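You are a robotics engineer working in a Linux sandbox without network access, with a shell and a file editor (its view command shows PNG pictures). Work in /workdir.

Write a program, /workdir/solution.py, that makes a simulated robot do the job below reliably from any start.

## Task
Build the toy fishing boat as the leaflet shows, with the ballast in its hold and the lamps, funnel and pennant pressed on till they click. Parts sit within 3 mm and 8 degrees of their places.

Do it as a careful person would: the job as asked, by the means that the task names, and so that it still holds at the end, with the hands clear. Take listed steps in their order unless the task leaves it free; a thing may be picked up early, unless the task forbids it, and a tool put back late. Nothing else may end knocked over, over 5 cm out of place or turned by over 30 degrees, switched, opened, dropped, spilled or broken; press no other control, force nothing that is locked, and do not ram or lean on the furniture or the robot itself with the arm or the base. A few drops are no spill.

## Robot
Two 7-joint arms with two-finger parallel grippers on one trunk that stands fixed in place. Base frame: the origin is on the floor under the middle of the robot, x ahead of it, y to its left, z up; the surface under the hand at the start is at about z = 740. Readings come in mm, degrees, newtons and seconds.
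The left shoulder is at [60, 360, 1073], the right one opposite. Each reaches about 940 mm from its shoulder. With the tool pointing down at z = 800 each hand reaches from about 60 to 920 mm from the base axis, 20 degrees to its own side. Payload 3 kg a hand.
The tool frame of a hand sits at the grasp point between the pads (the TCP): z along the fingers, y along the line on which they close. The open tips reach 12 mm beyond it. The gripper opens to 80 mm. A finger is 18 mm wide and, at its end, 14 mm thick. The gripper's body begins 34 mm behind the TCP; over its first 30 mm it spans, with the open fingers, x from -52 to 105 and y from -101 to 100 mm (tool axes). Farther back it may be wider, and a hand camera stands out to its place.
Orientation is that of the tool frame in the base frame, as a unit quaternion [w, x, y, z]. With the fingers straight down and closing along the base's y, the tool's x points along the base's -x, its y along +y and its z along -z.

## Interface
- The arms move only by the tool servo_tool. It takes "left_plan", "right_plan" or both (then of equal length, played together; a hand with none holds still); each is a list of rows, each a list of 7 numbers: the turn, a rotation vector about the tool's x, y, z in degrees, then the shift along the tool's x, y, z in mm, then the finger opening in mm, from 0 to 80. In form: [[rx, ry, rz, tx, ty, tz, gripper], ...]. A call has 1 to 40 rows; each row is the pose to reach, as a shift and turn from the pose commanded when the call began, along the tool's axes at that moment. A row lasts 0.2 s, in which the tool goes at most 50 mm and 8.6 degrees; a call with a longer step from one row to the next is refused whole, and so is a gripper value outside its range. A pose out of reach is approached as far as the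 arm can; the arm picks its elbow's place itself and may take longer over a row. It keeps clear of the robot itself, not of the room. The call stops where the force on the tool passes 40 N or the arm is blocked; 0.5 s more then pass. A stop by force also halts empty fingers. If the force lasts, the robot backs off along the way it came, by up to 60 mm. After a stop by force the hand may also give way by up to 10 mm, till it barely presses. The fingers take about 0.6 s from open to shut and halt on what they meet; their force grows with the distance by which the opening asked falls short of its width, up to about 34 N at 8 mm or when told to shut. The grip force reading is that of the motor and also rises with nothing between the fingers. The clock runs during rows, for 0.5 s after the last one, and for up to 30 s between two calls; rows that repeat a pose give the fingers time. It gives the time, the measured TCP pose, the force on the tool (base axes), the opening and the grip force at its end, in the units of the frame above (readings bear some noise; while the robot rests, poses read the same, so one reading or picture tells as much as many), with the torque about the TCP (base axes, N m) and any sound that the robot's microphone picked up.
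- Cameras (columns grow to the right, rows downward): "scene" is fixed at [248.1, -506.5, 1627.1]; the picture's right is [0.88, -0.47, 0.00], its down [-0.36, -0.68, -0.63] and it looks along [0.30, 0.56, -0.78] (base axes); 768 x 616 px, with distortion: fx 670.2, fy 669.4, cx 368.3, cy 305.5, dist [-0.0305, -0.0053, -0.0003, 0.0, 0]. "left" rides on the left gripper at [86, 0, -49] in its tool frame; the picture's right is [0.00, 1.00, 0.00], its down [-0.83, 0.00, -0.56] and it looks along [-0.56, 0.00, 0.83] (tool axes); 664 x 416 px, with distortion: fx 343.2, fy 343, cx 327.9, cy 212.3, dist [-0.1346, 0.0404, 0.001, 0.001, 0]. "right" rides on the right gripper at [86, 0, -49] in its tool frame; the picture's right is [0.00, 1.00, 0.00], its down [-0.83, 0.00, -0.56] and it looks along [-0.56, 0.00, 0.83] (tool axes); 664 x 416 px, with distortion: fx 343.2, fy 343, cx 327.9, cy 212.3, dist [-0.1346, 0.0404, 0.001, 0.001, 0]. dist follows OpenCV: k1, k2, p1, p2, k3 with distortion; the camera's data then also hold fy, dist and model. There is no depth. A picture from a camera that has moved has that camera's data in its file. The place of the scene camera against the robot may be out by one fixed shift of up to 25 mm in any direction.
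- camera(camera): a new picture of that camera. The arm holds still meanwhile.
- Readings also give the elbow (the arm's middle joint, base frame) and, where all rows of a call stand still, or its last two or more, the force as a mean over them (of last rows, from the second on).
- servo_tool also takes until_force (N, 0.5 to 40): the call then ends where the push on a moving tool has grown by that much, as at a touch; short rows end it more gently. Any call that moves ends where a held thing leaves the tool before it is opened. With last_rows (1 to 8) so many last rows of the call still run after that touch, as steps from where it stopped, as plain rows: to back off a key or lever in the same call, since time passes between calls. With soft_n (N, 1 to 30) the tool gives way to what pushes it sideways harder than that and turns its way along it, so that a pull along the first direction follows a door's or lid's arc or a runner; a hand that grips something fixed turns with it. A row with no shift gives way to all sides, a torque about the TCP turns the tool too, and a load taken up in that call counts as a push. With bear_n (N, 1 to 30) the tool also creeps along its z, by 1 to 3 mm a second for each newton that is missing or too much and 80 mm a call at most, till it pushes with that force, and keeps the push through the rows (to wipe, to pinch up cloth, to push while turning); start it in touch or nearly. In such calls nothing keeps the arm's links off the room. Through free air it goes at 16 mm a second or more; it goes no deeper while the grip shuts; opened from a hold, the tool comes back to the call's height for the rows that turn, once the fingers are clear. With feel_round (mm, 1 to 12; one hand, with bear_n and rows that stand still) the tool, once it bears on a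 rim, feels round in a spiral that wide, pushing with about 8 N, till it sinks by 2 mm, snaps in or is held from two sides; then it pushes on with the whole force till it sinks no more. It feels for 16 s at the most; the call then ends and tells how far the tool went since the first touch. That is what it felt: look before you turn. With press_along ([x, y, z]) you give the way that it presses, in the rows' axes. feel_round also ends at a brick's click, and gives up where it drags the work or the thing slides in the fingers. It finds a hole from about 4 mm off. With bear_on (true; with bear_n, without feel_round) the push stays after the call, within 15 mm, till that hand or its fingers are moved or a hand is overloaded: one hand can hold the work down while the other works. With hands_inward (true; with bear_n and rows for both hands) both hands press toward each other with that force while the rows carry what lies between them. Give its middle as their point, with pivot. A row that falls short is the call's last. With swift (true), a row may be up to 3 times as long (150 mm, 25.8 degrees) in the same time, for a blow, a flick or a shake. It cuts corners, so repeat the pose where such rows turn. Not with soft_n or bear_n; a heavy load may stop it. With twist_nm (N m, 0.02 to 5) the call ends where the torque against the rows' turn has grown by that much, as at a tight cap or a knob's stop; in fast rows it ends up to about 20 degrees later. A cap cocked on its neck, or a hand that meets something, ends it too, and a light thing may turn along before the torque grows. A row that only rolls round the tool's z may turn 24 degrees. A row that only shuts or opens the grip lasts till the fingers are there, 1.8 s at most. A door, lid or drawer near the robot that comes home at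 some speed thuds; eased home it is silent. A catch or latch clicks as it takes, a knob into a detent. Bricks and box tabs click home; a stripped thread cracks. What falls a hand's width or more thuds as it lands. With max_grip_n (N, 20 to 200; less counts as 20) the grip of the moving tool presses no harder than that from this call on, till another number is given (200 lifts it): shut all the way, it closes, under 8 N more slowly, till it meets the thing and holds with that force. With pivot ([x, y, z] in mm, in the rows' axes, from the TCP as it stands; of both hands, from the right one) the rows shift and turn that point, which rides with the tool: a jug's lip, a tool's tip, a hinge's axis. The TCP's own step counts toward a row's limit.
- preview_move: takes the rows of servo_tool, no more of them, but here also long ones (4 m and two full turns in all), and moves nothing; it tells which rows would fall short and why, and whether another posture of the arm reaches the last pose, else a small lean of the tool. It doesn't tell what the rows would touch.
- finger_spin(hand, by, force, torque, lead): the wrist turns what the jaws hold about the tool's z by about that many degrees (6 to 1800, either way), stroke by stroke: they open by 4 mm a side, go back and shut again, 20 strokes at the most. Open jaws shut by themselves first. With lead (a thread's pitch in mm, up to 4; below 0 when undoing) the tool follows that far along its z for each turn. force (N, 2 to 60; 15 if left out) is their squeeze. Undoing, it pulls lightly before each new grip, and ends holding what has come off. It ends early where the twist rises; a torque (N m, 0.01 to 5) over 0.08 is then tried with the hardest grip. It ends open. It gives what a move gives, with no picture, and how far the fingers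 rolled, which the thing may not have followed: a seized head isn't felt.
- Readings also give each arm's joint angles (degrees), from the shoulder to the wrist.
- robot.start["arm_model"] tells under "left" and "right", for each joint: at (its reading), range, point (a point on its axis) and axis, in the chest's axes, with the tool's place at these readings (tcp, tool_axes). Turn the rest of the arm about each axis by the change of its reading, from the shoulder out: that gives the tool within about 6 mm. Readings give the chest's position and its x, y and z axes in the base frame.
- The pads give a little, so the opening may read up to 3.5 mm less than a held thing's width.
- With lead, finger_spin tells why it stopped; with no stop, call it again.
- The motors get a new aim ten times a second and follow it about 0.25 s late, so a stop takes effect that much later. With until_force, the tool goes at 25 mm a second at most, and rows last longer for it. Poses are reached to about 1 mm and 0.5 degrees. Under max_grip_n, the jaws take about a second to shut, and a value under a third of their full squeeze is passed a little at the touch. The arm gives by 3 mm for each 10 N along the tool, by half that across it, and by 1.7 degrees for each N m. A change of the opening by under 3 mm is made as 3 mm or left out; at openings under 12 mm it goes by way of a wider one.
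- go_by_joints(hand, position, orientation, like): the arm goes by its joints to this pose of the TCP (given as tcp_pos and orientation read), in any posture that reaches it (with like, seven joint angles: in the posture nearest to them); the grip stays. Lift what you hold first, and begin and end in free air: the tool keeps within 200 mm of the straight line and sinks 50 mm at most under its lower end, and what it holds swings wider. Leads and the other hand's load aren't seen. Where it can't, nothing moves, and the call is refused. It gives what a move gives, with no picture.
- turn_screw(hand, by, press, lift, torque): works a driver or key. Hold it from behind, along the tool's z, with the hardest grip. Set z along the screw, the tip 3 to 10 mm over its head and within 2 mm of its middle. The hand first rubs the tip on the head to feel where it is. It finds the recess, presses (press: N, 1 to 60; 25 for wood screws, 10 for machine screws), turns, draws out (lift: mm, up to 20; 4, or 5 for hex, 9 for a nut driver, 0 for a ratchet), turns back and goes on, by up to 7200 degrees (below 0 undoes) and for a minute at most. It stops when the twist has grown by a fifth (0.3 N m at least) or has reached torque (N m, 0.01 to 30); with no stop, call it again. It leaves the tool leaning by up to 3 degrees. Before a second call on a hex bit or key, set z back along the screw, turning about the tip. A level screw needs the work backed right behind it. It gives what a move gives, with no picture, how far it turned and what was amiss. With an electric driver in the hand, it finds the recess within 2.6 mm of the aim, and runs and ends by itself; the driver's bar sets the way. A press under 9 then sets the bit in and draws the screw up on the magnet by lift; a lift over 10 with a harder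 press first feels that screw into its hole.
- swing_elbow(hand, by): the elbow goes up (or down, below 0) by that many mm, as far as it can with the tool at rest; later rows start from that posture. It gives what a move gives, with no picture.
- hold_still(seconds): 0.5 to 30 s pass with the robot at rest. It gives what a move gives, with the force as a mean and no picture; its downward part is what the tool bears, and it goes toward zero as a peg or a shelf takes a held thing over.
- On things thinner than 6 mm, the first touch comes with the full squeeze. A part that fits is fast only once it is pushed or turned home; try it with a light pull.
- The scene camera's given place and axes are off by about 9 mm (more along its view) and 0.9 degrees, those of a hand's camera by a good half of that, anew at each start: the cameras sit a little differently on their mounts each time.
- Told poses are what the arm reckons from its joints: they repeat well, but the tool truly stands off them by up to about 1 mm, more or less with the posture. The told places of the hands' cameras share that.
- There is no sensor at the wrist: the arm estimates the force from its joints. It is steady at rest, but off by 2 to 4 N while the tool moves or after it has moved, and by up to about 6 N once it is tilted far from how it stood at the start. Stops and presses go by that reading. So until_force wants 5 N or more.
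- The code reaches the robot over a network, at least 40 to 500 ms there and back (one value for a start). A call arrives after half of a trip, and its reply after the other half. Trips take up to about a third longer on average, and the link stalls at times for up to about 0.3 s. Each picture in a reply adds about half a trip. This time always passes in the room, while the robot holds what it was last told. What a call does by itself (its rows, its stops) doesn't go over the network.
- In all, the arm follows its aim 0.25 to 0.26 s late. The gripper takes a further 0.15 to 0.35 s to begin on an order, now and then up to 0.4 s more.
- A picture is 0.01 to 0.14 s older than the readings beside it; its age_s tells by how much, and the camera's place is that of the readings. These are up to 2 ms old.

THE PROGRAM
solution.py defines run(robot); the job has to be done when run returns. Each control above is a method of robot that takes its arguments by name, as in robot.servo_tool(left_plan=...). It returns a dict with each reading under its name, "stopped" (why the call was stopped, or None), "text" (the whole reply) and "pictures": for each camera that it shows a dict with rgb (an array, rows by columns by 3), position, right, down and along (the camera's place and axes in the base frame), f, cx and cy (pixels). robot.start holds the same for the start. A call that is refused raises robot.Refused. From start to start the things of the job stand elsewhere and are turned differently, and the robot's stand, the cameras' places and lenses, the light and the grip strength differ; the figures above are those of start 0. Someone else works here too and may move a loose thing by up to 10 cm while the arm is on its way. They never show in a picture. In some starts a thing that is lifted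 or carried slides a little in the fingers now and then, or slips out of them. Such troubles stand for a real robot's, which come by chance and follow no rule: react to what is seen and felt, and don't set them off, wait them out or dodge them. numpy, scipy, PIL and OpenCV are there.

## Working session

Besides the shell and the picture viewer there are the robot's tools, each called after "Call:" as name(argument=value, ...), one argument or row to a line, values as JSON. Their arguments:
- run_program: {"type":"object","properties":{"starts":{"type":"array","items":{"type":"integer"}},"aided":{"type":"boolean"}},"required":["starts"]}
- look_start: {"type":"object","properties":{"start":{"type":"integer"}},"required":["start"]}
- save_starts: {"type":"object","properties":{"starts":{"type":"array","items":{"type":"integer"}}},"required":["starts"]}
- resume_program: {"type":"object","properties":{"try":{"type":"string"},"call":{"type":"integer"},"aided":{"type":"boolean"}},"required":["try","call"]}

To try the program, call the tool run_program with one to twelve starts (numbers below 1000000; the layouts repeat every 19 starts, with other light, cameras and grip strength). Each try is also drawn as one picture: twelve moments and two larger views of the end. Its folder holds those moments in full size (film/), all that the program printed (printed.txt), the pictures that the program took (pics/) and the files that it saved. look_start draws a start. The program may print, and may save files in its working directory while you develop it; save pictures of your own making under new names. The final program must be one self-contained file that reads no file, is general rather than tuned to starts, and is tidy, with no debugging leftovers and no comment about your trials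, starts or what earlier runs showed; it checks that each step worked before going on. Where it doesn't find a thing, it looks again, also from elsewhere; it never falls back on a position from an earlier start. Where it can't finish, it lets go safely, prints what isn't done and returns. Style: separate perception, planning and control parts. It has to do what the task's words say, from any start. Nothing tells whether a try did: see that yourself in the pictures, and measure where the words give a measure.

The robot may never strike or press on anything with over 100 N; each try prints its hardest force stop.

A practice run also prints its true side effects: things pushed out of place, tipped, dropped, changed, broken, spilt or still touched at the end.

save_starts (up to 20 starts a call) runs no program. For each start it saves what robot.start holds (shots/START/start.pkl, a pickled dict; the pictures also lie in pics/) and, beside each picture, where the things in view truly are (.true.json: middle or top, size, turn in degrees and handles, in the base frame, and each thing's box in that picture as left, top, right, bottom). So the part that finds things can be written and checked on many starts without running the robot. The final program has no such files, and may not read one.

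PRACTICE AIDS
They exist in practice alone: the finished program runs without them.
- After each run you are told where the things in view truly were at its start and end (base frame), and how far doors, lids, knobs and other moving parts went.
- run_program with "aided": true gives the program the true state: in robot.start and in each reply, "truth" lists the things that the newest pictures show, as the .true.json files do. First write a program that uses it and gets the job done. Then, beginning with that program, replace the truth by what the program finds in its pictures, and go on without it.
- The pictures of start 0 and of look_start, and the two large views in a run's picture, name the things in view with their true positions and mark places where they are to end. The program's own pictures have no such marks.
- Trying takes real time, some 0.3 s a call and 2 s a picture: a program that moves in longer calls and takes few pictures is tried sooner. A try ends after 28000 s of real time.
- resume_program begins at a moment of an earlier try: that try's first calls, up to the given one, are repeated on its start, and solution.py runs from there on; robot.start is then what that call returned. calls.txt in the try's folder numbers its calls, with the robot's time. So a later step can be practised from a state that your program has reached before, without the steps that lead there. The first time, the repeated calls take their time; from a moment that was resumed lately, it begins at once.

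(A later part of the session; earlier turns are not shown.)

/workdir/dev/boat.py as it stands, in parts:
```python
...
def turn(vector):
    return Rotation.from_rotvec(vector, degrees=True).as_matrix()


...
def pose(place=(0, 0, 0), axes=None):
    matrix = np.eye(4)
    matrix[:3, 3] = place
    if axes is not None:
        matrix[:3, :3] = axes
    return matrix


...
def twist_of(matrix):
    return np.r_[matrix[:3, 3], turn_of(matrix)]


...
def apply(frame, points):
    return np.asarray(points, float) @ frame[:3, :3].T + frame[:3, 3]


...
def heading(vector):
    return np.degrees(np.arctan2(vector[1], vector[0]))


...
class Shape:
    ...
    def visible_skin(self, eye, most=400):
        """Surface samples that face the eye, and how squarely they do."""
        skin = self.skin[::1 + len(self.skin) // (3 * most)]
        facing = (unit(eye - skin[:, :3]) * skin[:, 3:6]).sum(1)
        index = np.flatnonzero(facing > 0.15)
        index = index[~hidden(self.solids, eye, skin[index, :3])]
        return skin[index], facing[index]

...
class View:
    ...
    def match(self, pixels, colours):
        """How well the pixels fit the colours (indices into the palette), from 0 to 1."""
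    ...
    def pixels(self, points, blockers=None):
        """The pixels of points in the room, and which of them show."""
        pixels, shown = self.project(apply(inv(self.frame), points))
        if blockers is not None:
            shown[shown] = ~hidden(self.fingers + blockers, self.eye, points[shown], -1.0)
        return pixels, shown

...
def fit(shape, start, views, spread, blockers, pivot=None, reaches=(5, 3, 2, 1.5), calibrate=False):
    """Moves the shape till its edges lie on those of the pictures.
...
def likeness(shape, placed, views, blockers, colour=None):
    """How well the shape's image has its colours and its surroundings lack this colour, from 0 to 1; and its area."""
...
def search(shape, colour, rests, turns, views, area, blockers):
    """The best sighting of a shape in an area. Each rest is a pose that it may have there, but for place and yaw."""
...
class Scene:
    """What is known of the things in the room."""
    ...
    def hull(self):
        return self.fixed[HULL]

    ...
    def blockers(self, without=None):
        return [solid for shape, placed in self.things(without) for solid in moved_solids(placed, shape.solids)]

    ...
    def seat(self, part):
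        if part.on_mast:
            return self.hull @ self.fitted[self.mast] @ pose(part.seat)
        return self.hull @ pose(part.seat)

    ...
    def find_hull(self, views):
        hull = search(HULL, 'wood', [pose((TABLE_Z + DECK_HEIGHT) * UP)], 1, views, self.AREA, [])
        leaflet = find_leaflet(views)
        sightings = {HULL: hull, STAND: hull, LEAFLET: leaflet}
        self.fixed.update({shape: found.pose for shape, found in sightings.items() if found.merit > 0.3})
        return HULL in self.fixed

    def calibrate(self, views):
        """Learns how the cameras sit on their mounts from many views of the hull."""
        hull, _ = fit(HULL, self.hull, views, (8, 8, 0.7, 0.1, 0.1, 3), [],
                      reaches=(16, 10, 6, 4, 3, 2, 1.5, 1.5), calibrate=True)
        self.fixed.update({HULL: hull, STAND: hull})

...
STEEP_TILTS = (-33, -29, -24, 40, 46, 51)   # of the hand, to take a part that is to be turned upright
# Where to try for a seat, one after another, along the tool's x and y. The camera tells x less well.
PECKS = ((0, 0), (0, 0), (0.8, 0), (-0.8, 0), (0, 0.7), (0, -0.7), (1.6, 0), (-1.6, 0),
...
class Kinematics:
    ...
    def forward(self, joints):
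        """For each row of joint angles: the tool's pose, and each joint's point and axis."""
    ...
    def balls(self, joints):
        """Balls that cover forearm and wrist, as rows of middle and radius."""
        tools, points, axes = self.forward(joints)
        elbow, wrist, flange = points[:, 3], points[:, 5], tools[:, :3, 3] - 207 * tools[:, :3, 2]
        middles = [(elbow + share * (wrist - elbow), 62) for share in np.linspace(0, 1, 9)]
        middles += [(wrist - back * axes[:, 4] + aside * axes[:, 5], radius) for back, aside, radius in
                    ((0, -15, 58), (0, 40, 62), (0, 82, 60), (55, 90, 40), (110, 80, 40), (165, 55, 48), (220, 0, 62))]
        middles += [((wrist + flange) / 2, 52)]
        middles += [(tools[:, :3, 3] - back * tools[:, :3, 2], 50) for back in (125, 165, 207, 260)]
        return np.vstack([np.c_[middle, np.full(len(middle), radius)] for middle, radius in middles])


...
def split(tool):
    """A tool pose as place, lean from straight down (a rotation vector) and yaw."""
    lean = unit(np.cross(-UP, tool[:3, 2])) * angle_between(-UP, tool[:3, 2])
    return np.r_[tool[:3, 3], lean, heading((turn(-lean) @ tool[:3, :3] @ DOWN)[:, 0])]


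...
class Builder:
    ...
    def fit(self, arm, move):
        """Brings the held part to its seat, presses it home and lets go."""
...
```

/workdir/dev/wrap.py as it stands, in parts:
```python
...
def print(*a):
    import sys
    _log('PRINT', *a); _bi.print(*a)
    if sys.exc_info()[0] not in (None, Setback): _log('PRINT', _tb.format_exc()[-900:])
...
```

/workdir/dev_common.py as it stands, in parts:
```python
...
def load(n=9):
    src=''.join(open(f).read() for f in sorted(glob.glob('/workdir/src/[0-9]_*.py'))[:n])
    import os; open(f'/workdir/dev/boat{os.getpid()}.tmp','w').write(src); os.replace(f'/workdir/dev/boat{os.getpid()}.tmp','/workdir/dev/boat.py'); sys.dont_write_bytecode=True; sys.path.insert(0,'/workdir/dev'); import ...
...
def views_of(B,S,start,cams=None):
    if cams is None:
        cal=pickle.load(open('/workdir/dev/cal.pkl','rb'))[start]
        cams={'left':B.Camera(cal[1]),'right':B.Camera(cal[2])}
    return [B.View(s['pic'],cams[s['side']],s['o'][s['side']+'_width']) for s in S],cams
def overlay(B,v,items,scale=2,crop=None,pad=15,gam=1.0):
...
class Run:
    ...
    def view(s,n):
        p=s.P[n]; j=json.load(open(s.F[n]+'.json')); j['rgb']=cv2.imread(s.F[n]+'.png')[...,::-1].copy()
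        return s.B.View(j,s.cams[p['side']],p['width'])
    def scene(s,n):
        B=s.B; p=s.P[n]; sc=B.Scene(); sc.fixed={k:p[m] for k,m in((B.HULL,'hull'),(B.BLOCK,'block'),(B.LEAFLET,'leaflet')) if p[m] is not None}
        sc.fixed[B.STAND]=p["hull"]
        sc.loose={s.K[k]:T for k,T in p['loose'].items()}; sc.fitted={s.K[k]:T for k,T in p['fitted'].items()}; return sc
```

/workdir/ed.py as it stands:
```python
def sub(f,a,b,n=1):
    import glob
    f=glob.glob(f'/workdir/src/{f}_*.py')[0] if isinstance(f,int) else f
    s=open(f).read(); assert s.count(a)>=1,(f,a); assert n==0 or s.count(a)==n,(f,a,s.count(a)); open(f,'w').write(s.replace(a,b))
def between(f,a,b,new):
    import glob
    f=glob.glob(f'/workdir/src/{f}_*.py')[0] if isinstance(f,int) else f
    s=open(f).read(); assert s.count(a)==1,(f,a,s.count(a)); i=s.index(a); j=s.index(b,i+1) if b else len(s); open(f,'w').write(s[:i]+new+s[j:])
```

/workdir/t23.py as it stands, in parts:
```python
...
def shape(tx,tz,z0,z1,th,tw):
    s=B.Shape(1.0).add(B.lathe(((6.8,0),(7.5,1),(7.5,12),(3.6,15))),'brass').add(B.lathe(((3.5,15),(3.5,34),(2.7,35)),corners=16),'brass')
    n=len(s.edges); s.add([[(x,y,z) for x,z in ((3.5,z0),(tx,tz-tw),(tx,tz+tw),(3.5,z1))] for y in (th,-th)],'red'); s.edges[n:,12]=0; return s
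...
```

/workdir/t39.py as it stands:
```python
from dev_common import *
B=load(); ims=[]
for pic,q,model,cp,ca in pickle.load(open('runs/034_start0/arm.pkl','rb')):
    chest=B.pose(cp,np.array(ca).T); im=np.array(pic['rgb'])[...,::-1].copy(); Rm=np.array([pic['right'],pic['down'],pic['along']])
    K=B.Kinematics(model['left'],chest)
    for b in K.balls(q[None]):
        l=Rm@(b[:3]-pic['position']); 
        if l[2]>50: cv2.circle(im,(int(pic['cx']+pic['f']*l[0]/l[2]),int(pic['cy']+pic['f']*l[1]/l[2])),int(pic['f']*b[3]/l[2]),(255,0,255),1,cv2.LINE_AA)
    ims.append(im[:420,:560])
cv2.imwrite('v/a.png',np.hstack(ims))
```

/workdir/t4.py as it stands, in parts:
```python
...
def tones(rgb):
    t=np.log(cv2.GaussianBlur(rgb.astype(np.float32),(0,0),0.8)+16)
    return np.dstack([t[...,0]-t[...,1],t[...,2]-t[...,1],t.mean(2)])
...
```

View /workdir/v/a.png

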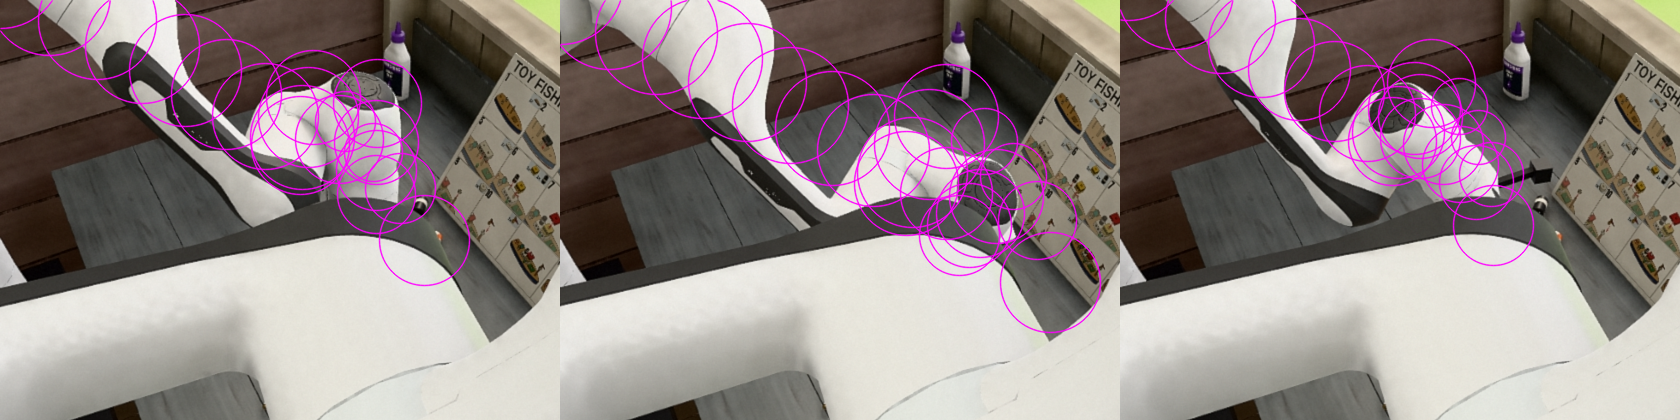

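```bash
cd /workdir && python3 - <<'E'
from ed import *
between(4,'''        """Balls that cover forearm and wrist''','''        middles += [(tools[:, :3, 3] - back''','''        """Balls that cover forearm and wrist, as rows of middle and radius. The forearm bulges toward the other arm."""
        tools, points, axes = self.forward(joints)
        wrist, flange = points[:, 5], tools[:, :3, 3] - 207 * tools[:, :3, 2]
        along, inward = axes[:, 4:6].swapaxes(0, 1) * np.sign(self.axes[0, 2])
        middles = [(wrist - back * along + aside * inward, radius) for back, aside, radius in FOREARM]
        middles += [(points[:, 3], 75), ((wrist + flange) / 2, 52)]
''')
sub(4,"""# Where to try for a seat""","""# Balls around the forearm: how far each lies behind and beside the wrist, and its radius.
FOREARM = ((0, -5, 58), (0, 40, 62), (0, 82, 60), (55, 90, 42), (110, 80, 42), (160, 55, 50), (210, 15, 64), (260, 0, 64),
           (320, 0, 64), (380, 0, 64))
# Where to try for a seat""")
E
python3 t39.py
```

```text
(no output)
```

View /workdir/v/a.png

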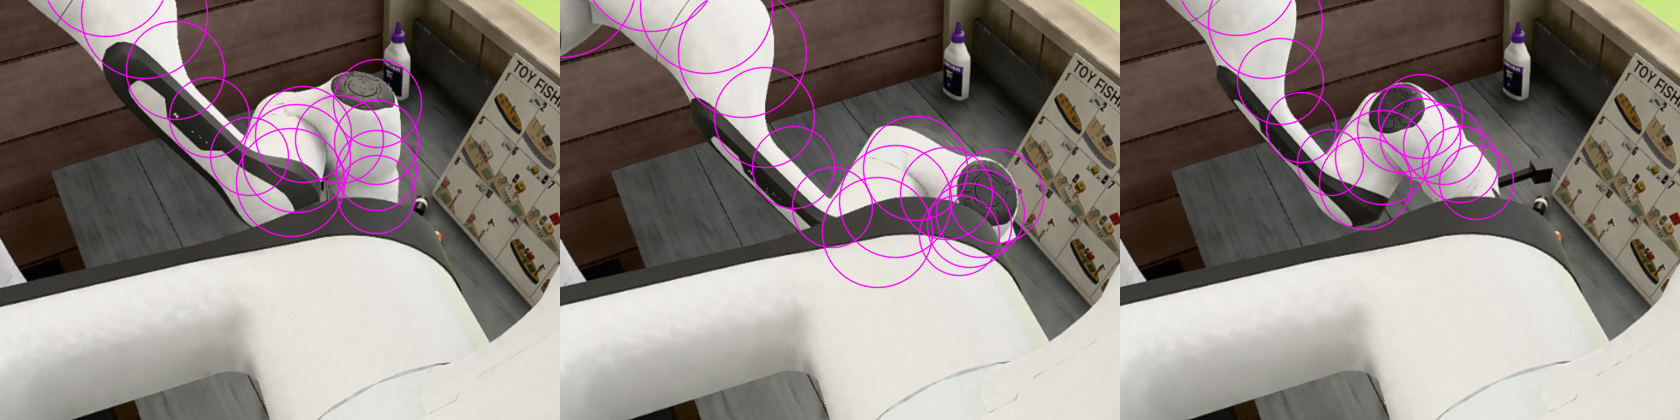

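```bash
cd /workdir && python3 - <<'E'
from ed import *
sub(4,"(55, 90, 42), (110, 80, 42), (160, 55, 50)","(55, 90, 45), (110, 80, 45), (160, 55, 52)")
E
cat > t40.py <<'E'
# replay calibration
from dev_common import *
B=load()
def fresh(name):
    R=Run(B,name); calls=list(R.P)[:14]
    for c in R.cams.values(): c.error=np.zeros(6)
    return R,[R.view(c) for c in calls]
if __name__=='__main__':
  for name in sys.argv[1:]:
    R,V=fresh(name); sc=B.Scene(); sc.find_hull(V[:8]); print(name,sc.hull[:3,3],B.heading(sc.hull[:3,0]))
    h0=sc.hull; sc.calibrate(V); print(sc.hull[:3,3],B.heading(sc.hull[:3,0]),[c.error for c in R.cams.values()])
    print([round(B.fit(B.HULL,sc.hull,[v],(.01,)*6,[],reaches=(1.5,))[1],2) for v in V])
    ims=[overlay(B,v,[(B.HULL,sc.hull),(v.hand,v.tool)],0.8,'all') for v in V[8:]]
    cv2.imwrite('v/a.png',np.vstack([np.hstack(ims[:3]),np.hstack(ims[3:6])]))
E
python3 t40.py 033_start28 033_start37
```

```text
033_start28 [658.39  -1.89 797.3 ] -90.52725899182536
[660.76   0.23 797.39] -89.98848192979396 [array([ 2.28,  0.64, -0.14,  0.06,  0.25, -0.31]), array([-5.22,  2.38,  4.37, -0.24,  0.1 , -0.42])]
[np.float64(0.91), np.float64(0.79), np.float64(0.8), np.float64(0.9), np.float64(0.9), np.float64(0.69), np.float64(0.72), np.float64(0.92), np.float64(0.92), np.float64(0.31), np.float64(0.37), np.float64(0.74), np.float64(0.29), np.float64(0.38)]
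033_start37 [649.47   7.03 797.22] -89.5781629092242
[655.67   0.75 793.67] -89.98678178716735 [array([ 1.35,  1.19,  5.15, -1.25, -0.4 ,  0.09]), array([ 0.7 ,  0.1 ,  8.86, -0.35, -0.77,  0.17])]
[np.float64(0.82), np.float64(0.57), np.float64(0.77), np.float64(0.67), np.float64(0.49), np.float64(0.36), np.float64(0.34), np.float64(0.46), np.float64(0.19), np.float64(0.24), np.float64(0.08), np.float64(0.15), np.float64(0.09), np.float64(0.08)]
```

View /workdir/v/a.png

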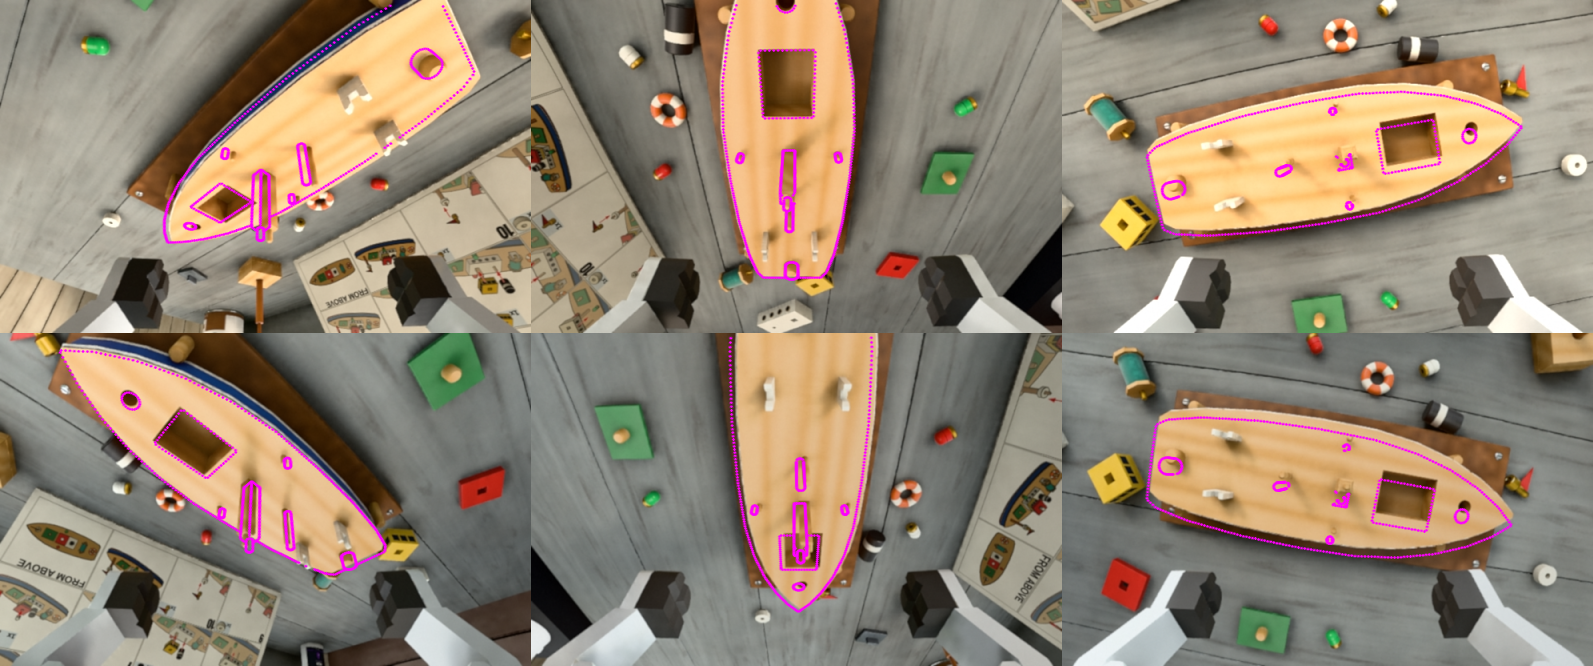

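```bash
cd /workdir && cat > t41.py <<'E'
# basin of the calibration
from t40 import *
rng=np.random.default_rng(int(sys.argv[1]))
A=(16,10,6,4,3,2,1.5,1.5); C=(32,24,16,16,10,6,4,3,2,1.5,1.5); D=(24,24,16,16,16,10,10,6,4,3,2,1.5,1.5)
for name in sys.argv[2:]:
    R,V=fresh(name); sc=B.Scene(); sc.find_hull(V[:8]); cams=list(R.cams.values()); tr=np.round(sc.hull[:2,3]/[10,50])*[10,50]; tr[0]=610 if tr[0]<635 else 660
    out=f'{name} init {sc.hull[:2,3]-tr}'
    for k in range(3):
        e0=[rng.normal(0,(2,2,3,.3,.3,.2))*(k>0) for c in cams]; h=B.pose((*rng.normal(0,5,2)*(k>0),0))@sc.hull
        for re in (A,C,D):
            for c,e in zip(cams,e0): c.error=e.copy()
            H,f=B.fit(B.HULL,h,V,(8,8,.7,.1,.1,3),[],reaches=re,calibrate=True); out+=f' {np.linalg.norm(H[:3,3]-[*tr,797]):4.1f}/{f:.2f}'
        out+=' |'
    print(out,flush=True)
E
(python3 t41.py 1 033_start37 033_start22 033_start23 033_start24 033_start25 033_start26 031_start13 031_start14 031_start15 031_start16 > /tmp/a.txt &
python3 t41.py 2 033_start27 033_start28 030_start7 030_start8 030_start9 030_start10 030_start11 030_start12 031_start17 031_start18 > /tmp/b.txt; wait); cat /tmp/a.txt /tmp/b.txt
```

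```text
033_start37 init [-10.53   7.03]  5.5/0.45  0.6/0.81  0.6/0.81 |  4.0/0.48  0.6/0.81  0.6/0.81 |  8.6/0.36  0.6/0.81  0.6/0.81 |
033_start22 init [ 5.59 -0.32]  0.8/0.89  0.8/0.89  0.8/0.89 |  0.8/0.89  0.8/0.89  0.8/0.89 |  0.8/0.89  0.8/0.89  0.8/0.89 |
033_start23 init [-2.92  7.56]  0.7/0.81  0.7/0.81  0.7/0.81 |  0.7/0.81  0.7/0.81  0.7/0.81 |  0.7/0.81  0.7/0.81  0.7/0.81 |
033_start24 init [-4.3   2.76]  1.0/0.86  1.0/0.86  1.0/0.86 |  1.4/0.77  1.0/0.86  1.0/0.86 |  1.0/0.86  1.0/0.86  1.0/0.86 |
033_start25 init [-0.55  8.04]  0.9/0.83  0.9/0.83  0.9/0.83 |  0.9/0.83  0.9/0.83  0.9/0.83 |  0.9/0.83  0.9/0.83  0.9/0.83 |
033_start26 init [5.52 1.55]  0.3/0.83  0.4/0.86  0.4/0.86 |  0.4/0.86  0.4/0.86  0.4/0.86 |  0.4/0.86  0.4/0.86  0.4/0.86 |
031_start13 init [-4.35 -4.15]  1.0/0.83  1.0/0.83  1.0/0.83 |  0.9/0.73  1.0/0.83  1.0/0.83 |  1.0/0.83  1.0/0.83  1.0/0.83 |
031_start14 init [ 4.22 -2.64]  1.0/0.84  1.0/0.84  1.0/0.84 |  1.0/0.84  1.0/0.84  1.0/0.84 |  2.5/0.65  1.0/0.84  1.0/0.84 |
031_start15 init [ 0.43 -0.32]  1.3/0.83  1.3/0.83  1.3/0.83 |  1.3/0.83  1.3/0.83  1.3/0.83 |  1.3/0.83  1.3/0.83  1.3/0.83 |
031_start16 init [ 7.13 -2.46]  1.4/0.71  0.9/0.86  0.9/0.86 |  0.8/0.86  0.9/0.86  0.9/0.86 |  1.0/0.75  0.9/0.86  0.8/0.86 |
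033_start27 init [-5.34  3.98]  0.7/0.87  0.7/0.87  0.7/0.87 |  0.7/0.87  0.7/0.87  0.7/0.87 |  0.7/0.87  0.7/0.87  0.7/0.87 |
033_start28 init [-1.61 -1.89]  0.9/0.86  0.9/0.86  0.9/0.86 |  0.9/0.86  0.9/0.86  0.9/0.86 |  0.9/0.86  0.9/0.86  0.9/0.86 |
030_start7 init [1.34 0.6 ]  0.8/0.83  0.8/0.83  0.8/0.83 |  1.9/0.65  0.8/0.83  0.8/0.83 |  1.0/0.79  0.8/0.83  0.8/0.83 |
030_start8 init [-0.64  0.73]  0.7/0.81  0.7/0.81  0.7/0.81 |  0.7/0.81  0.7/0.81  0.7/0.81 |  0.7/0.81  0.7/0.81  0.7/0.81 |
030_start9 init [3.73 3.6 ]  0.4/0.81  0.4/0.81  0.4/0.81 |  1.4/0.58  0.4/0.81  0.4/0.81 |  0.4/0.81  0.4/0.81  0.4/0.81 |
030_start10 init [ 5.21 -4.39]  1.2/0.79  0.9/0.84  0.9/0.84 |  1.4/0.59  0.9/0.84  0.9/0.84 |  1.2/0.79  0.9/0.84  0.9/0.84 |
030_start11 init [ 2.2  -4.77]  1.5/0.82  1.5/0.82  1.5/0.82 |  1.9/0.76  1.5/0.82  1.5/0.82 |  1.5/0.78  1.5/0.82  1.5/0.82 |
030_start12 init [-1.66  4.6 ]  0.5/0.84  0.5/0.84  0.5/0.84 |  3.3/0.66  0.5/0.84  0.5/0.84 |  0.5/0.84  0.5/0.84  0.5/0.84 |
031_start17 init [-2.75  0.9 ]  1.4/0.83  1.4/0.83  1.4/0.83 |  1.4/0.83  1.4/0.83  1.4/0.83 |  1.4/0.83  1.4/0.83  1.4/0.83 |
031_start18 init [ 1.13 -1.6 ]  0.5/0.85  0.5/0.84  0.5/0.85 |  0.5/0.84  0.5/0.85  0.5/0.85 |  0.5/0.84  0.5/0.85  0.5/0.85 |
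```

```bash
cd /workdir && cat > t42.py <<'E'
import re,glob,sys,collections,numpy as np
np.set_printoptions(suppress=True,linewidth=200,precision=1)
H=collections.defaultdict(list); C=collections.defaultdict(list)
for f in sorted(sum([glob.glob(f'/workdir/runs/{a}*/log.txt') for a in sys.argv[1:]],[])):
    for l in open(f):
        m=re.search(r'insert (.*) True \[(.*?)\]',l)
        if m: H[m[1]].append(float(m[2].split()[2]))
        m=re.search(r'confirm (.*) True e(\S+) off \[(.*?)\]',l)
        if m: C[m[1]].append([float(m[2])]+[float(x) for x in m[3].split()])
for k,v in H.items(): v=np.sort(v); print(f'{k:15s} height',len(v),v[:2],np.median(v).round(1),v[-6:])
for k,v in C.items():
    v=np.array(v); print(f'{k:15s} edges',(np.sort(v[:,0])[:7]*100).round(),np.median(v[:,0]),'shift',np.sort(np.linalg.norm(v[:,1:4],axis=1))[-4:],'z',np.sort(v[:,3])[-3:],'tilt',np.sort(np.linalg.norm(v[:,4:6],axis=1))[-4:])
E
python3 t42.py 030 031 033_start2
```

```text
ballast         height 23 [-0.9 -0.8] 0.1 [0.3 0.3 0.3 0.3 0.4 0.6]
starboard lamp  height 23 [0.9 1. ] 1.4 [2.  2.1 2.4 3.2 3.3 4.4]
port lamp       height 23 [1.1 1.2] 1.7 [1.9 1.9 2.  2.  2.2 4. ]
hatch cover     height 23 [-0.1 -0. ] 0.6 [0.9 0.9 1.  1.  1.1 3.4]
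net drum        height 23 [-0.8 -0.6] -0.2 [0.1 0.2 0.2 0.3 0.3 1. ]
lifebuoy        height 22 [-1.2 -1. ] -0.2 [-0.  -0.   0.1  0.1  0.3  0.4]
deck house      height 24 [-0.9 -0.7] -0.1 [0.2 0.2 0.2 0.3 0.3 0.6]
funnel          height 23 [0.9 1. ] 1.4 [1.7 1.8 1.9 2.  2.5 3. ]
wheelhouse      height 23 [-0.7 -0.6] -0.1 [0.2 0.2 0.2 0.3 0.5 1.2]
roof            height 23 [-1.8 -1.3] -0.6 [-0.3 -0.3 -0.2 -0.1 -0.   0.3]
roof lamp       height 23 [0.8 0.8] 1.5 [2.1 2.1 2.1 2.2 2.3 2.6]
mast            height 22 [-2.2 -2. ] -1.3 [-0.6 -0.5 -0.4 -0.2  0.1  0.1]
lookout tub     height 23 [-2.1 -2.1] -1.4 [-0.7 -0.7 -0.5 -0.4 -0.4 -0.3]
pennant         height 23 [0.1 0.2] 1.9 [2.2 2.2 2.2 2.2 2.2 3. ]
ballast         edges [43. 45. 54. 58. 58. 59. 60.] 0.67 shift [0.9 0.9 1.  1.1] z [0.2 0.2 0.3] tilt [1.4 1.5 1.6 1.7]
hatch cover     edges [48. 60. 67. 68. 69. 70. 73.] 0.9 shift [1.8 1.9 2.  2.5] z [0.8 0.8 0.9] tilt [2.4 2.5 2.8 2.9]
net drum        edges [68. 69. 70. 71. 72. 72. 73.] 0.77 shift [1.  1.1 1.2 1.3] z [0.  0.  0.1] tilt [1.7 1.9 3.8 4. ]
lifebuoy        edges [42. 82. 83. 84. 85. 86. 86.] 0.89 shift [0.9 1.  1.1 1.2] z [0.3 0.3 0.4] tilt [0.5 0.6 0.6 0.6]
deck house      edges [96. 97. 97. 97. 97. 98. 98.] 0.99 shift [0.8 1.1 1.2 3.2] z [0.2 0.2 0.4] tilt [0.4 0.4 0.5 0.5]
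wheelhouse      edges [78. 78. 80. 80. 81. 82. 83.] 0.85 shift [1.  1.1 1.2 1.2] z [0.8 0.9 0.9] tilt [1.1 1.1 1.1 1.8]
roof            edges [85. 88. 90. 90. 91. 91. 93.] 0.93 shift [0.9 1.  1.1 1.1] z [-0.1 -0.  -0. ] tilt [0.9 0.9 0.9 1. ]
mast            edges [72. 74. 78. 78. 80. 80. 80.] 0.82 shift [0.9 1.  1.3 1.3] z [-0.1 -0.  -0. ] tilt [0.7 0.7 0.8 0.9]
lookout tub     edges [79. 82. 82. 83. 83. 85. 87.] 0.89 shift [1.  1.1 1.2 1.2] z [-0.  -0.   0.1] tilt [1.3 1.4 1.7 2.4]
```

```bash
cd /workdir && cat > t43.py <<'E'
# seat check: positives and negatives
from dev_common import *
import re
B=load(); inv=np.linalg.inv; rows=[]
for d in sorted(sum([glob.glob(f'/workdir/runs/{a}*') for a in sys.argv[2:]],[])):
    name=d.split('/')[-1]; R=Run(B,name+'/'); 
    for l in open(d+'/log.txt'):
        m=re.match(r' *(\d+) .* confirm (.*) True',l)
        if not m: continue
        c=max(k for k in R.P if k<=int(m[1])); p=R.K[m[2]]; later=[k for k in R.P if k>c]
        if not later: continue
        on=R.P[later[0]]['fitted'].get(p.name)
        if on is None: continue
        sc=R.scene(c); goal=sc.hull@on; V=[R.view(c)]; bl=sc.blockers(p.shape); t=time.time()
        res=[]
        for up,lean in [(0,(0,0,0)),(4,(0,0,0))]+[(3.5,7*np.array(w)) for w in ((1,0,0),(-1,0,0),(0,1,0),(0,-1,0))]:
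            s=goal@B.pose(up*B.UP,B.turn(np.array(lean,float)))
            seen,e=B.fit(p.shape,s,V,(1.5,1.5,1.5,3,3,4),bl,reaches=(8,5,3,2,1.5)); off=B.twist_of(inv(goal)@seen); res.append((e,off,seen))
        e0,o0,s0=res[0]; e,o,s=max(res,key=lambda r:r[0]); col=B.likeness(p.shape,s0,V,bl)[0]
        # negative: the same seat in an earlier picture
        neg=[]
        for k in [k for k in R.P if k<c and p.name in R.P[k]['loose'] or k<36][::3]:
            v=R.view(k); sk=R.scene(k) if k>36 else None
            if sk is None and k<20: continue
            if sk is None: sk=R.scene(list(R.P)[14])
            if p.on_mast or not B.views_of(B.apply(goal,p.shape.middle),[v],[]) or np.linalg.norm(v.eye-goal[:3,3])>330: continue
            b2=sk.blockers(p.shape); seen,en=B.fit(p.shape,goal,[v],(1.5,1.5,1.5,3,3,4),b2,reaches=(8,5,3,2,1.5)); neg.append((en,B.likeness(p.shape,seen,[v],b2)[0]))
            if len(neg)>3: break
        rows.append((name,p.name,e0,o0,e,o,col,neg))
pickle.dump(rows,open(sys.argv[1],'wb'))
E
(python3 t43.py /tmp/a.pkl 031 & python3 t43.py /tmp/b.pkl 033_start2 030; wait); cat > t44.py <<'E'
from dev_common import *
rows=pickle.load(open('/tmp/a.pkl','rb'))+pickle.load(open('/tmp/b.pkl','rb'))
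for n in dict.fromkeys(r[1] for r in rows):
    rs=[r for r in rows if r[1]==n]; neg=np.array(sum([r[7] for r in rs],[])).reshape(-1,2)
    print(n,'e0',np.sort([r[2] for r in rs])[:4],'col',np.sort([r[6] for r in rs])[:4],'merit',np.sort([np.sqrt(r[6]*r[2]) for r in rs])[:3],'| neg e',np.sort(neg[:,0])[-3:],'col',np.sort(neg[:,1])[-3:],'merit',np.sort(np.sqrt(neg.prod(1)))[-3:])
    for r in rs:
        if abs(r[5][2])>1.3 or np.linalg.norm(r[5][3:5])>3.5: print('     ',r[0],f'{r[2]:.2f}',r[3],f'{r[4]:.2f}',r[5])
E
python3 t44.py
```

```text
Traceback (most recent call last):
  File "/workdir/t43.py", line 6, in <module>
    name=d.split('/')[-1]; R=Run(B,name+'/');
                             ~~~^^^^^^^^^^^^
  File "/workdir/dev_common.py", line 39, in __init__
    s.B=B; s.dir=glob.glob(f'/workdir/runs/{name}*')[0]; s.P={p['call']:p for p in pickle.load(open(s.dir+'/pics.pkl','rb'))}; s.K={p.name:p for p in B.kit()}
                                                                                               ~~~~^^^^^^^^^^^^^^^^^^^^^^^^
NotADirectoryError: [Errno 20] Not a directory: '/workdir/runs/030_start10/log.txt/pics.pkl'
Traceback (most recent call last):
  File "/workdir/t43.py", line 6, in <module>
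    name=d.split('/')[-1]; R=Run(B,name+'/');
                             ~~~^^^^^^^^^^^^
  File "/workdir/dev_common.py", line 39, in __init__
    s.B=B; s.dir=glob.glob(f'/workdir/runs/{name}*')[0]; s.P={p['call']:p for p in pickle.load(open(s.dir+'/pics.pkl','rb'))}; s.K={p.name:p for p in B.kit()}
                                                                                               ~~~~^^^^^^^^^^^^^^^^^^^^^^^^
NotADirectoryError: [Errno 20] Not a directory: '/workdir/runs/031_start13/log.txt/pics.pkl'
Traceback (most recent call last):
  File "/workdir/t44.py", line 2, in <module>
    rows=pickle.load(open('/tmp/a.pkl','rb'))+pickle.load(open('/tmp/b.pkl','rb'))
                     ~~~~^^^^^^^^^^^^^^^^^^^
FileNotFoundError: [Errno 2] No such file or directory: '/tmp/a.pkl'
```

```bash
cd /workdir && sed -i "s#s.dir=glob.glob(f'/workdir/runs/{name}\*')\[0\]#s.dir=sorted(glob.glob(f'/workdir/runs/{name}*'))[0]#" dev_common.py && sed -i "s#Run(B,name+'/')#Run(B,name)#" t43.py && (python3 t43.py /tmp/a.pkl 031 & python3 t43.py /tmp/b.pkl 033_start2 030; wait); python3 t44.py
```

```text
ballast e0 [0.39 0.43 0.46 0.49] col [0. 0. 0. 0.] merit [0. 0. 0.] | neg e [0.6  0.86 0.93] col [0. 0. 0.] merit [0. 0. 0.]
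      031_start14 0.57 [-0.15  0.29 -0.21  0.59 -0.44 -0.22] 0.60 [ 0.86  0.04  2.94 -0.22  6.88  0.14]
      031_start17 0.59 [ 0.32 -0.45  0.23  0.83  0.48 -0.77] 0.64 [-1.47 -0.42  2.31  0.36 -0.02  0.06]
      031_start18 0.43 [ 0.13  0.69 -0.24 -0.77  0.19  0.1 ] 0.55 [ 0.16  0.29  3.6  -1.44  7.44  0.64]
      031_start21 0.39 [-0.16 -0.17 -0.2  -0.11 -0.23 -0.02] 0.49 [-1.3  -0.35  2.35 -0.93 -2.58 -0.12]
      030_start7 0.55 [ 0.25  0.09  0.44  0.67  0.44 -0.02] 0.70 [-1.26 -1.51  2.01 -2.99  0.31  0.08]
      033_start24 0.52 [ 0.24  0.29  0.2  -0.45  0.02  0.01] 0.53 [-0.94 -1.56  2.39 -5.18 -1.68  0.  ]
      033_start25 0.82 [-0.1  -0.14  0.08 -0.51 -0.61 -0.01] 0.84 [-1.22 -0.84  3.25 -1.99  1.1   0.25]
      033_start27 0.86 [ 0.2  -0.12  0.45 -1.66 -0.64 -0.01] 0.86 [-0.87  0.35  3.58 -0.28  0.79 -0.13]
hatch cover e0 [0.54 0.6  0.66 0.66] col [0.73 0.8  0.8  0.81] merit [0.68 0.71 0.73] | neg e [0.4  0.4  0.59] col [0.04 0.04 0.11] merit [0.11 0.13 0.25]
      031_start14 0.91 [-1.21  0.76  0.49 -0.45 -0.37  0.02] 0.91 [-0.31  1.52  1.84  0.4  -1.15  0.2 ]
      031_start17 0.66 [ 1.42  1.01  0.9   1.76 -1.83  0.02] 0.68 [ 1.15  1.34  1.41  1.78 -1.43  0.06]
      031_start19 0.75 [ 0.55  1.67  0.99 -0.02  0.15 -0.  ] 0.77 [ 1.29  1.06  2.18  0.61 -0.75 -0.34]
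      031_start21 0.67 [ 0.02 -0.09  1.1  -1.36  1.82  0.04] 0.69 [ 0.02 -0.45  1.4   0.15  0.9  -0.46]
      031_start22 0.92 [ 0.03  0.17  0.24 -0.24 -0.16  0.01] 0.92 [ 0.76  0.85  1.33  0.37 -0.48 -0.03]
      033_start24 0.54 [ 0.32  0.05  0.78 -0.18 -1.57  0.15] 0.81 [ 0.64 -0.03  2.82 -0.03 -6.06 -0.03]
      033_start25 0.72 [ 1.72 -1.65  1.   -1.43 -1.2   0.01] 0.75 [ 1.65 -1.96  1.89 -1.09  1.89  0.51]
net drum e0 [0.7  0.73 0.73 0.74] col [0.8  0.81 0.81 0.82] merit [0.75 0.78 0.79] | neg e [0.35 0.39 0.66] col [0.25 0.27 0.75] merit [0.26 0.26 0.39]
      031_start13 0.80 [ 1.49 -0.18 -0.22 -0.01 -6.01  0.15] 0.80 [ 1.49 -0.18 -0.22 -0.01 -6.01  0.15]
      031_start14 0.81 [ 0.02  0.19 -0.61 -0.57 -0.67 -0.03] 0.83 [ 1.81  0.77  0.3   0.41 -7.14 -0.15]
      031_start15 0.73 [-0.31 -0.36 -0.37  0.03 -1.69 -0.08] 0.80 [ 1.35 -0.45 -0.   -0.22 -7.91  0.02]
      031_start16 0.85 [ 1.11 -0.54  0.33  0.01 -6.52 -0.04] 0.85 [ 1.11 -0.54  0.33  0.01 -6.52 -0.04]
      031_start17 0.75 [-0.26 -0.11 -0.82  0.03 -1.37  0.01] 0.77 [ 1.07 -0.04 -0.51  0.19 -6.32 -0.14]
      031_start19 0.82 [-0.23 -1.02  0.12  0.05 -1.98  0.02] 0.83 [ 0.96 -0.98  0.3   0.15 -6.14 -0.06]
      031_start20 0.77 [-0.32  0.18 -0.41  0.    1.79  0.02] 0.82 [-1.61  0.22 -0.09  0.03  7.18 -0.09]
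      031_start21 0.88 [ 1.02  0.04 -0.07 -0.03 -4.97 -0.03] 0.88 [ 1.02  0.04 -0.07 -0.03 -4.97 -0.03]
      031_start22 0.89 [-1.74  0.07 -0.09  0.06  6.24 -0.  ] 0.89 [-1.74  0.07 -0.09  0.06  6.24 -0.  ]
      030_start10 0.74 [-0.12 -0.57 -1.03  0.13  1.19 -0.02] 0.82 [-1.45 -0.67 -0.7  -0.08  6.62  0.09]
      030_start11 0.89 [ 2.03 -0.73 -0.29  0.16 -7.56 -0.1 ] 0.89 [ 2.03 -0.73 -0.29  0.16 -7.56 -0.1 ]
      030_start8 0.80 [ 1.09 -0.27 -0.25  0.15 -4.89  0.15] 0.82 [ 2.06 -0.01  0.28  0.28 -8.04  0.2 ]
      030_start9 0.70 [-0.13 -0.4  -0.14  0.16  0.64 -0.01] 0.77 [ 1.28 -0.31  0.04  0.39 -5.08 -0.15]
      033_start23 0.84 [-1.09 -0.26 -0.21 -0.26  5.39 -0.06] 0.84 [-1.09 -0.26 -0.21 -0.26  5.39 -0.06]
      033_start24 0.80 [-0.04  0.14 -0.39  0.11 -1.41 -0.  ] 0.83 [ 0.95  0.09 -0.14  0.04 -5.54 -0.15]
      033_start26 0.79 [ 0.02 -0.09 -1.02  0.32  0.84 -0.03] 0.82 [-1.34  0.04 -0.57  0.72  6.74 -0.18]
      033_start27 0.73 [-0.38 -0.3   0.03  0.36  2.71  0.08] 0.79 [-1.68  0.02  0.79  0.59  8.4  -0.04]
      033_start28 0.77 [-0.26 -0.42 -0.43 -0.14 -1.4   0.01] 0.79 [ 1.32 -0.38 -0.2  -0.09 -7.31  0.16]
lifebuoy e0 [0.42 0.82 0.83 0.85] col [0.03 0.58 0.62 0.66] merit [0.12 0.71 0.77] | neg e [0.27 0.3  0.32] col [0.23 0.24 0.26] merit [0.19 0.19 0.23]
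      033_start27 0.42 [ 0.34  0.02 -0.55 -0.02  0.61  0.  ] 0.45 [ 0.15  0.03  3.23  0.11 -6.79  0.01]
deck house e0 [0.97 0.97 0.97 0.97] col [0.83 0.83 0.83 0.84] merit [0.9 0.9 0.9] | neg e [0.44 0.44 0.5 ] col [0.   0.05 0.05] merit [0.02 0.06 0.14]
wheelhouse e0 [0.77 0.78 0.8  0.8 ] col [0.93 0.94 0.94 0.95] merit [0.86 0.86 0.87] | neg e [0.5  0.54 0.69] col [0.22 0.22 0.27] merit [0.29 0.29 0.29]
roof e0 [0.9  0.9  0.91 0.92] col [0.9  0.91 0.91 0.92] merit [0.9  0.92 0.92] | neg e [0.37 0.42 0.52] col [0.05 0.05 0.07] merit [0.1  0.1  0.13]
mast e0 [0.75 0.77 0.78 0.8 ] col [0.75 0.8  0.8  0.81] merit [0.79 0.79 0.83] | neg e [0.3  0.32 0.38] col [0.44 0.45 0.46] merit [0.29 0.31 0.34]
lookout tub e0 [0.79 0.82 0.84 0.85] col [0.78 0.82 0.84 0.85] merit [0.83 0.85 0.86] | neg e [] col [] merit []
      033_start22 0.90 [ 0.07  0.42 -0.09  0.01 -1.82  0.08] 0.92 [-0.82  0.76  1.46  2.62 -1.   -0.37]
```

```bash
cd /workdir && cat > t45.py <<'E'
from dev_common import *
import re
B=load(); inv=np.linalg.inv; ims=[]
for d in sorted(sum([glob.glob(f'/workdir/runs/{a}*') for a in sys.argv[1:]],[])):
    name=d.split('/')[-1]; R=Run(B,name); p=R.K['ballast']
    m=[int(l.split()[0]) for l in open(d+'/log.txt') if 'confirm ballast True' in l]
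    if not m: continue
    c=max(k for k in R.P if k<=m[0]); sc=R.scene(c); goal=sc.seat(p); bl=sc.blockers(p.shape); out=name; col=[]
    ks=list(R.P); 
    for k in (c,ks[13],ks[10]):
        v=R.view(k); skin,f=p.shape.visible_skin(B.apply(inv(goal),v.eye)); px,sh=v.pixels(B.apply(goal,skin[:,:3]),bl); px=px[sh].round().astype(int); t=v.tones[px[:,1],px[:,0]].astype(float)
        out+=f' | {len(t):3d} {np.percentile(t[:,0],(20,50,80)).round()} {np.percentile(t[:,1],(20,50,80))} {np.median(t[:,2]):.1f}' if len(t) else ''
        x,y=v.pixels(goal[None,:3,3])[0][0].astype(int); s=90 if k==c else 45; im=cv2.getRectSubPix(v.rgb[...,::-1].copy(),(2*s,2*s),(float(x),float(y)-s/4)); col.append(cv2.resize(im,(128,128)))
    print(out); ims.append(np.vstack(col))
cv2.imwrite('v/a.png',np.hstack(ims[:12]))
E
python3 t45.py 031 033_start2 030
```

```text
030_start10 | 236 [-39. -25.   7.] [0.06 0.15 0.31] -0.8 | 228 [-61. -58. -55.] [0.56 0.65 0.75] -0.6 | 230 [-63. -61. -59.] [0.64 0.72 0.82] -0.6
030_start11 | 132 [-63. -59. -44.] [0.18 0.61 0.88] -1.1 | 226 [-63. -61. -59.] [0.59 0.68 0.77] -0.5 | 227 [-64. -62. -60.] [0.64 0.72 0.81] -0.6
030_start12 | 146 [-62. -57. -46.] [0.12 0.41 0.57] -1.2 | 220 [-62. -59. -57.] [0.58 0.65 0.75] -0.5 | 224 [-63. -61. -59.] [0.61 0.7  0.79] -0.6
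030_start7 | 133 [-62. -56. -39.] [0.2  0.63 0.9 ] -1.0 | 224 [-62. -59. -58.] [0.59 0.66 0.75] -0.5 | 224 [-63. -61. -59.] [0.61 0.7  0.77] -0.6
030_start8 | 235 [-46. -37. -18.] [0.09 0.19 0.36] -0.8 | 227 [-63. -60. -58.] [0.61 0.7  0.83] -0.6 | 229 [-64. -63. -60.] [0.64 0.75 0.86] -0.7
030_start9 | 174 [-60. -50. -25.] [0.15 0.45 0.77] -1.0 | 219 [-63. -60. -58.] [0.57 0.64 0.74] -0.5 | 225 [-63. -61. -60.] [0.62 0.7  0.79] -0.6
031_start13 | 143 [-57. -52. -39.] [0.11 0.38 0.64] -1.0 | 229 [-60. -58. -56.] [0.58 0.66 0.74] -0.5 | 229 [-61. -59. -57.] [0.59 0.69 0.79] -0.6
031_start14 | 236 [-47. -34. -14.] [0.11 0.23 0.45] -1.0 | 222 [-62. -60. -58.] [0.65 0.73 0.88] -0.6 | 231 [-65. -63. -60.] [0.65 0.76 0.91] -0.6
031_start15 | 129 [-64. -58. -36.] [0.18 0.58 0.9 ] -1.2 | 223 [-62. -59. -57.] [0.59 0.66 0.74] -0.5 | 225 [-64. -62. -60.] [0.63 0.7  0.8 ] -0.7
031_start16 | 136 [-60. -52. -36.] [0.15 0.51 0.77] -1.1 | 216 [-61. -59. -57.] [0.6  0.68 0.76] -0.6 | 221 [-62. -60. -58.] [0.62 0.7  0.81] -0.6
031_start17 | 139 [-59. -54. -33.] [0.16 0.48 0.74] -1.1 | 224 [-63. -61. -59.] [0.65 0.72 0.83] -0.6 | 229 [-64. -62. -60.] [0.64 0.76 0.86] -0.7
031_start18 | 129 [-64. -59. -42.] [0.2  0.61 0.81] -1.1 | 224 [-62. -59. -57.] [0.6  0.66 0.76] -0.5 | 226 [-64. -61. -60.] [0.64 0.7  0.8 ] -0.6
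031_start19 | 134 [-62. -58. -45.] [0.1  0.46 0.66] -1.3 | 224 [-61. -58. -56.] [0.57 0.64 0.72] -0.5 | 226 [-63. -61. -59.] [0.61 0.7  0.79] -0.6
031_start20 | 173 [-55. -48. -35.] [0.1  0.32 0.64] -1.0 | 224 [-60. -58. -57.] [0.59 0.65 0.76] -0.5 | 226 [-62. -60. -59.] [0.61 0.72 0.81] -0.7
031_start21 | 137 [-58. -52. -34.] [0.14 0.4  0.57] -1.2 | 220 [-62. -60. -57.] [0.58 0.66 0.76] -0.5 | 226 [-63. -62. -60.] [0.64 0.72 0.81] -0.6
031_start22 | 126 [-65. -60. -46.] [0.23 0.64 0.85] -1.1 | 218 [-60. -57. -54.] [0.5  0.59 0.69] -0.4 | 225 [-63. -60. -58.] [0.58 0.65 0.75] -0.6
033_start22 | 124 [-66. -61. -45.] [0.21 0.69 0.88] -1.1 | 219 [-60. -57. -54.] [0.5  0.59 0.68] -0.4 | 224 [-62. -59. -57.] [0.58 0.66 0.74] -0.5
033_start23 | 124 [-63. -58. -39.] [0.18 0.59 0.76] -1.2 | 219 [-63. -60. -59.] [0.63 0.71 0.8 ] -0.6 | 224 [-63. -61. -60.] [0.65 0.74 0.81] -0.6
033_start24 | 129 [-62. -54. -40.] [0.15 0.52 0.78] -1.2 | 224 [-60. -57. -56.] [0.57 0.63 0.71] -0.5 | 227 [-61. -60. -58.] [0.59 0.66 0.75] -0.6
033_start25 | 231 [-48. -39. -20.] [0.1  0.17 0.31] -0.8 | 219 [-62. -60. -58.] [0.6  0.7  0.79] -0.5 | 224 [-63. -61. -59.] [0.64 0.73 0.83] -0.7
033_start26 | 131 [-56. -51. -38.] [0.13 0.48 0.7 ] -1.1 | 216 [-59. -57. -55.] [0.55 0.63 0.7 ] -0.5 | 230 [-61. -59. -58.] [0.59 0.66 0.75] -0.6
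033_start27 | 235 [-49. -36.  -8.] [0.06 0.13 0.21] -0.9 | 226 [-61. -59. -57.] [0.62 0.71 0.82] -0.6 | 224 [-63. -61. -59.] [0.63 0.72 0.85] -0.6
033_start28 | 175 [-56. -47. -29.] [0.13 0.38 0.63] -1.1 | 227 [-61. -59. -58.] [0.55 0.64 0.72] -0.5 | 226 [-63. -61. -59.] [0.6  0.68 0.77] -0.6
```

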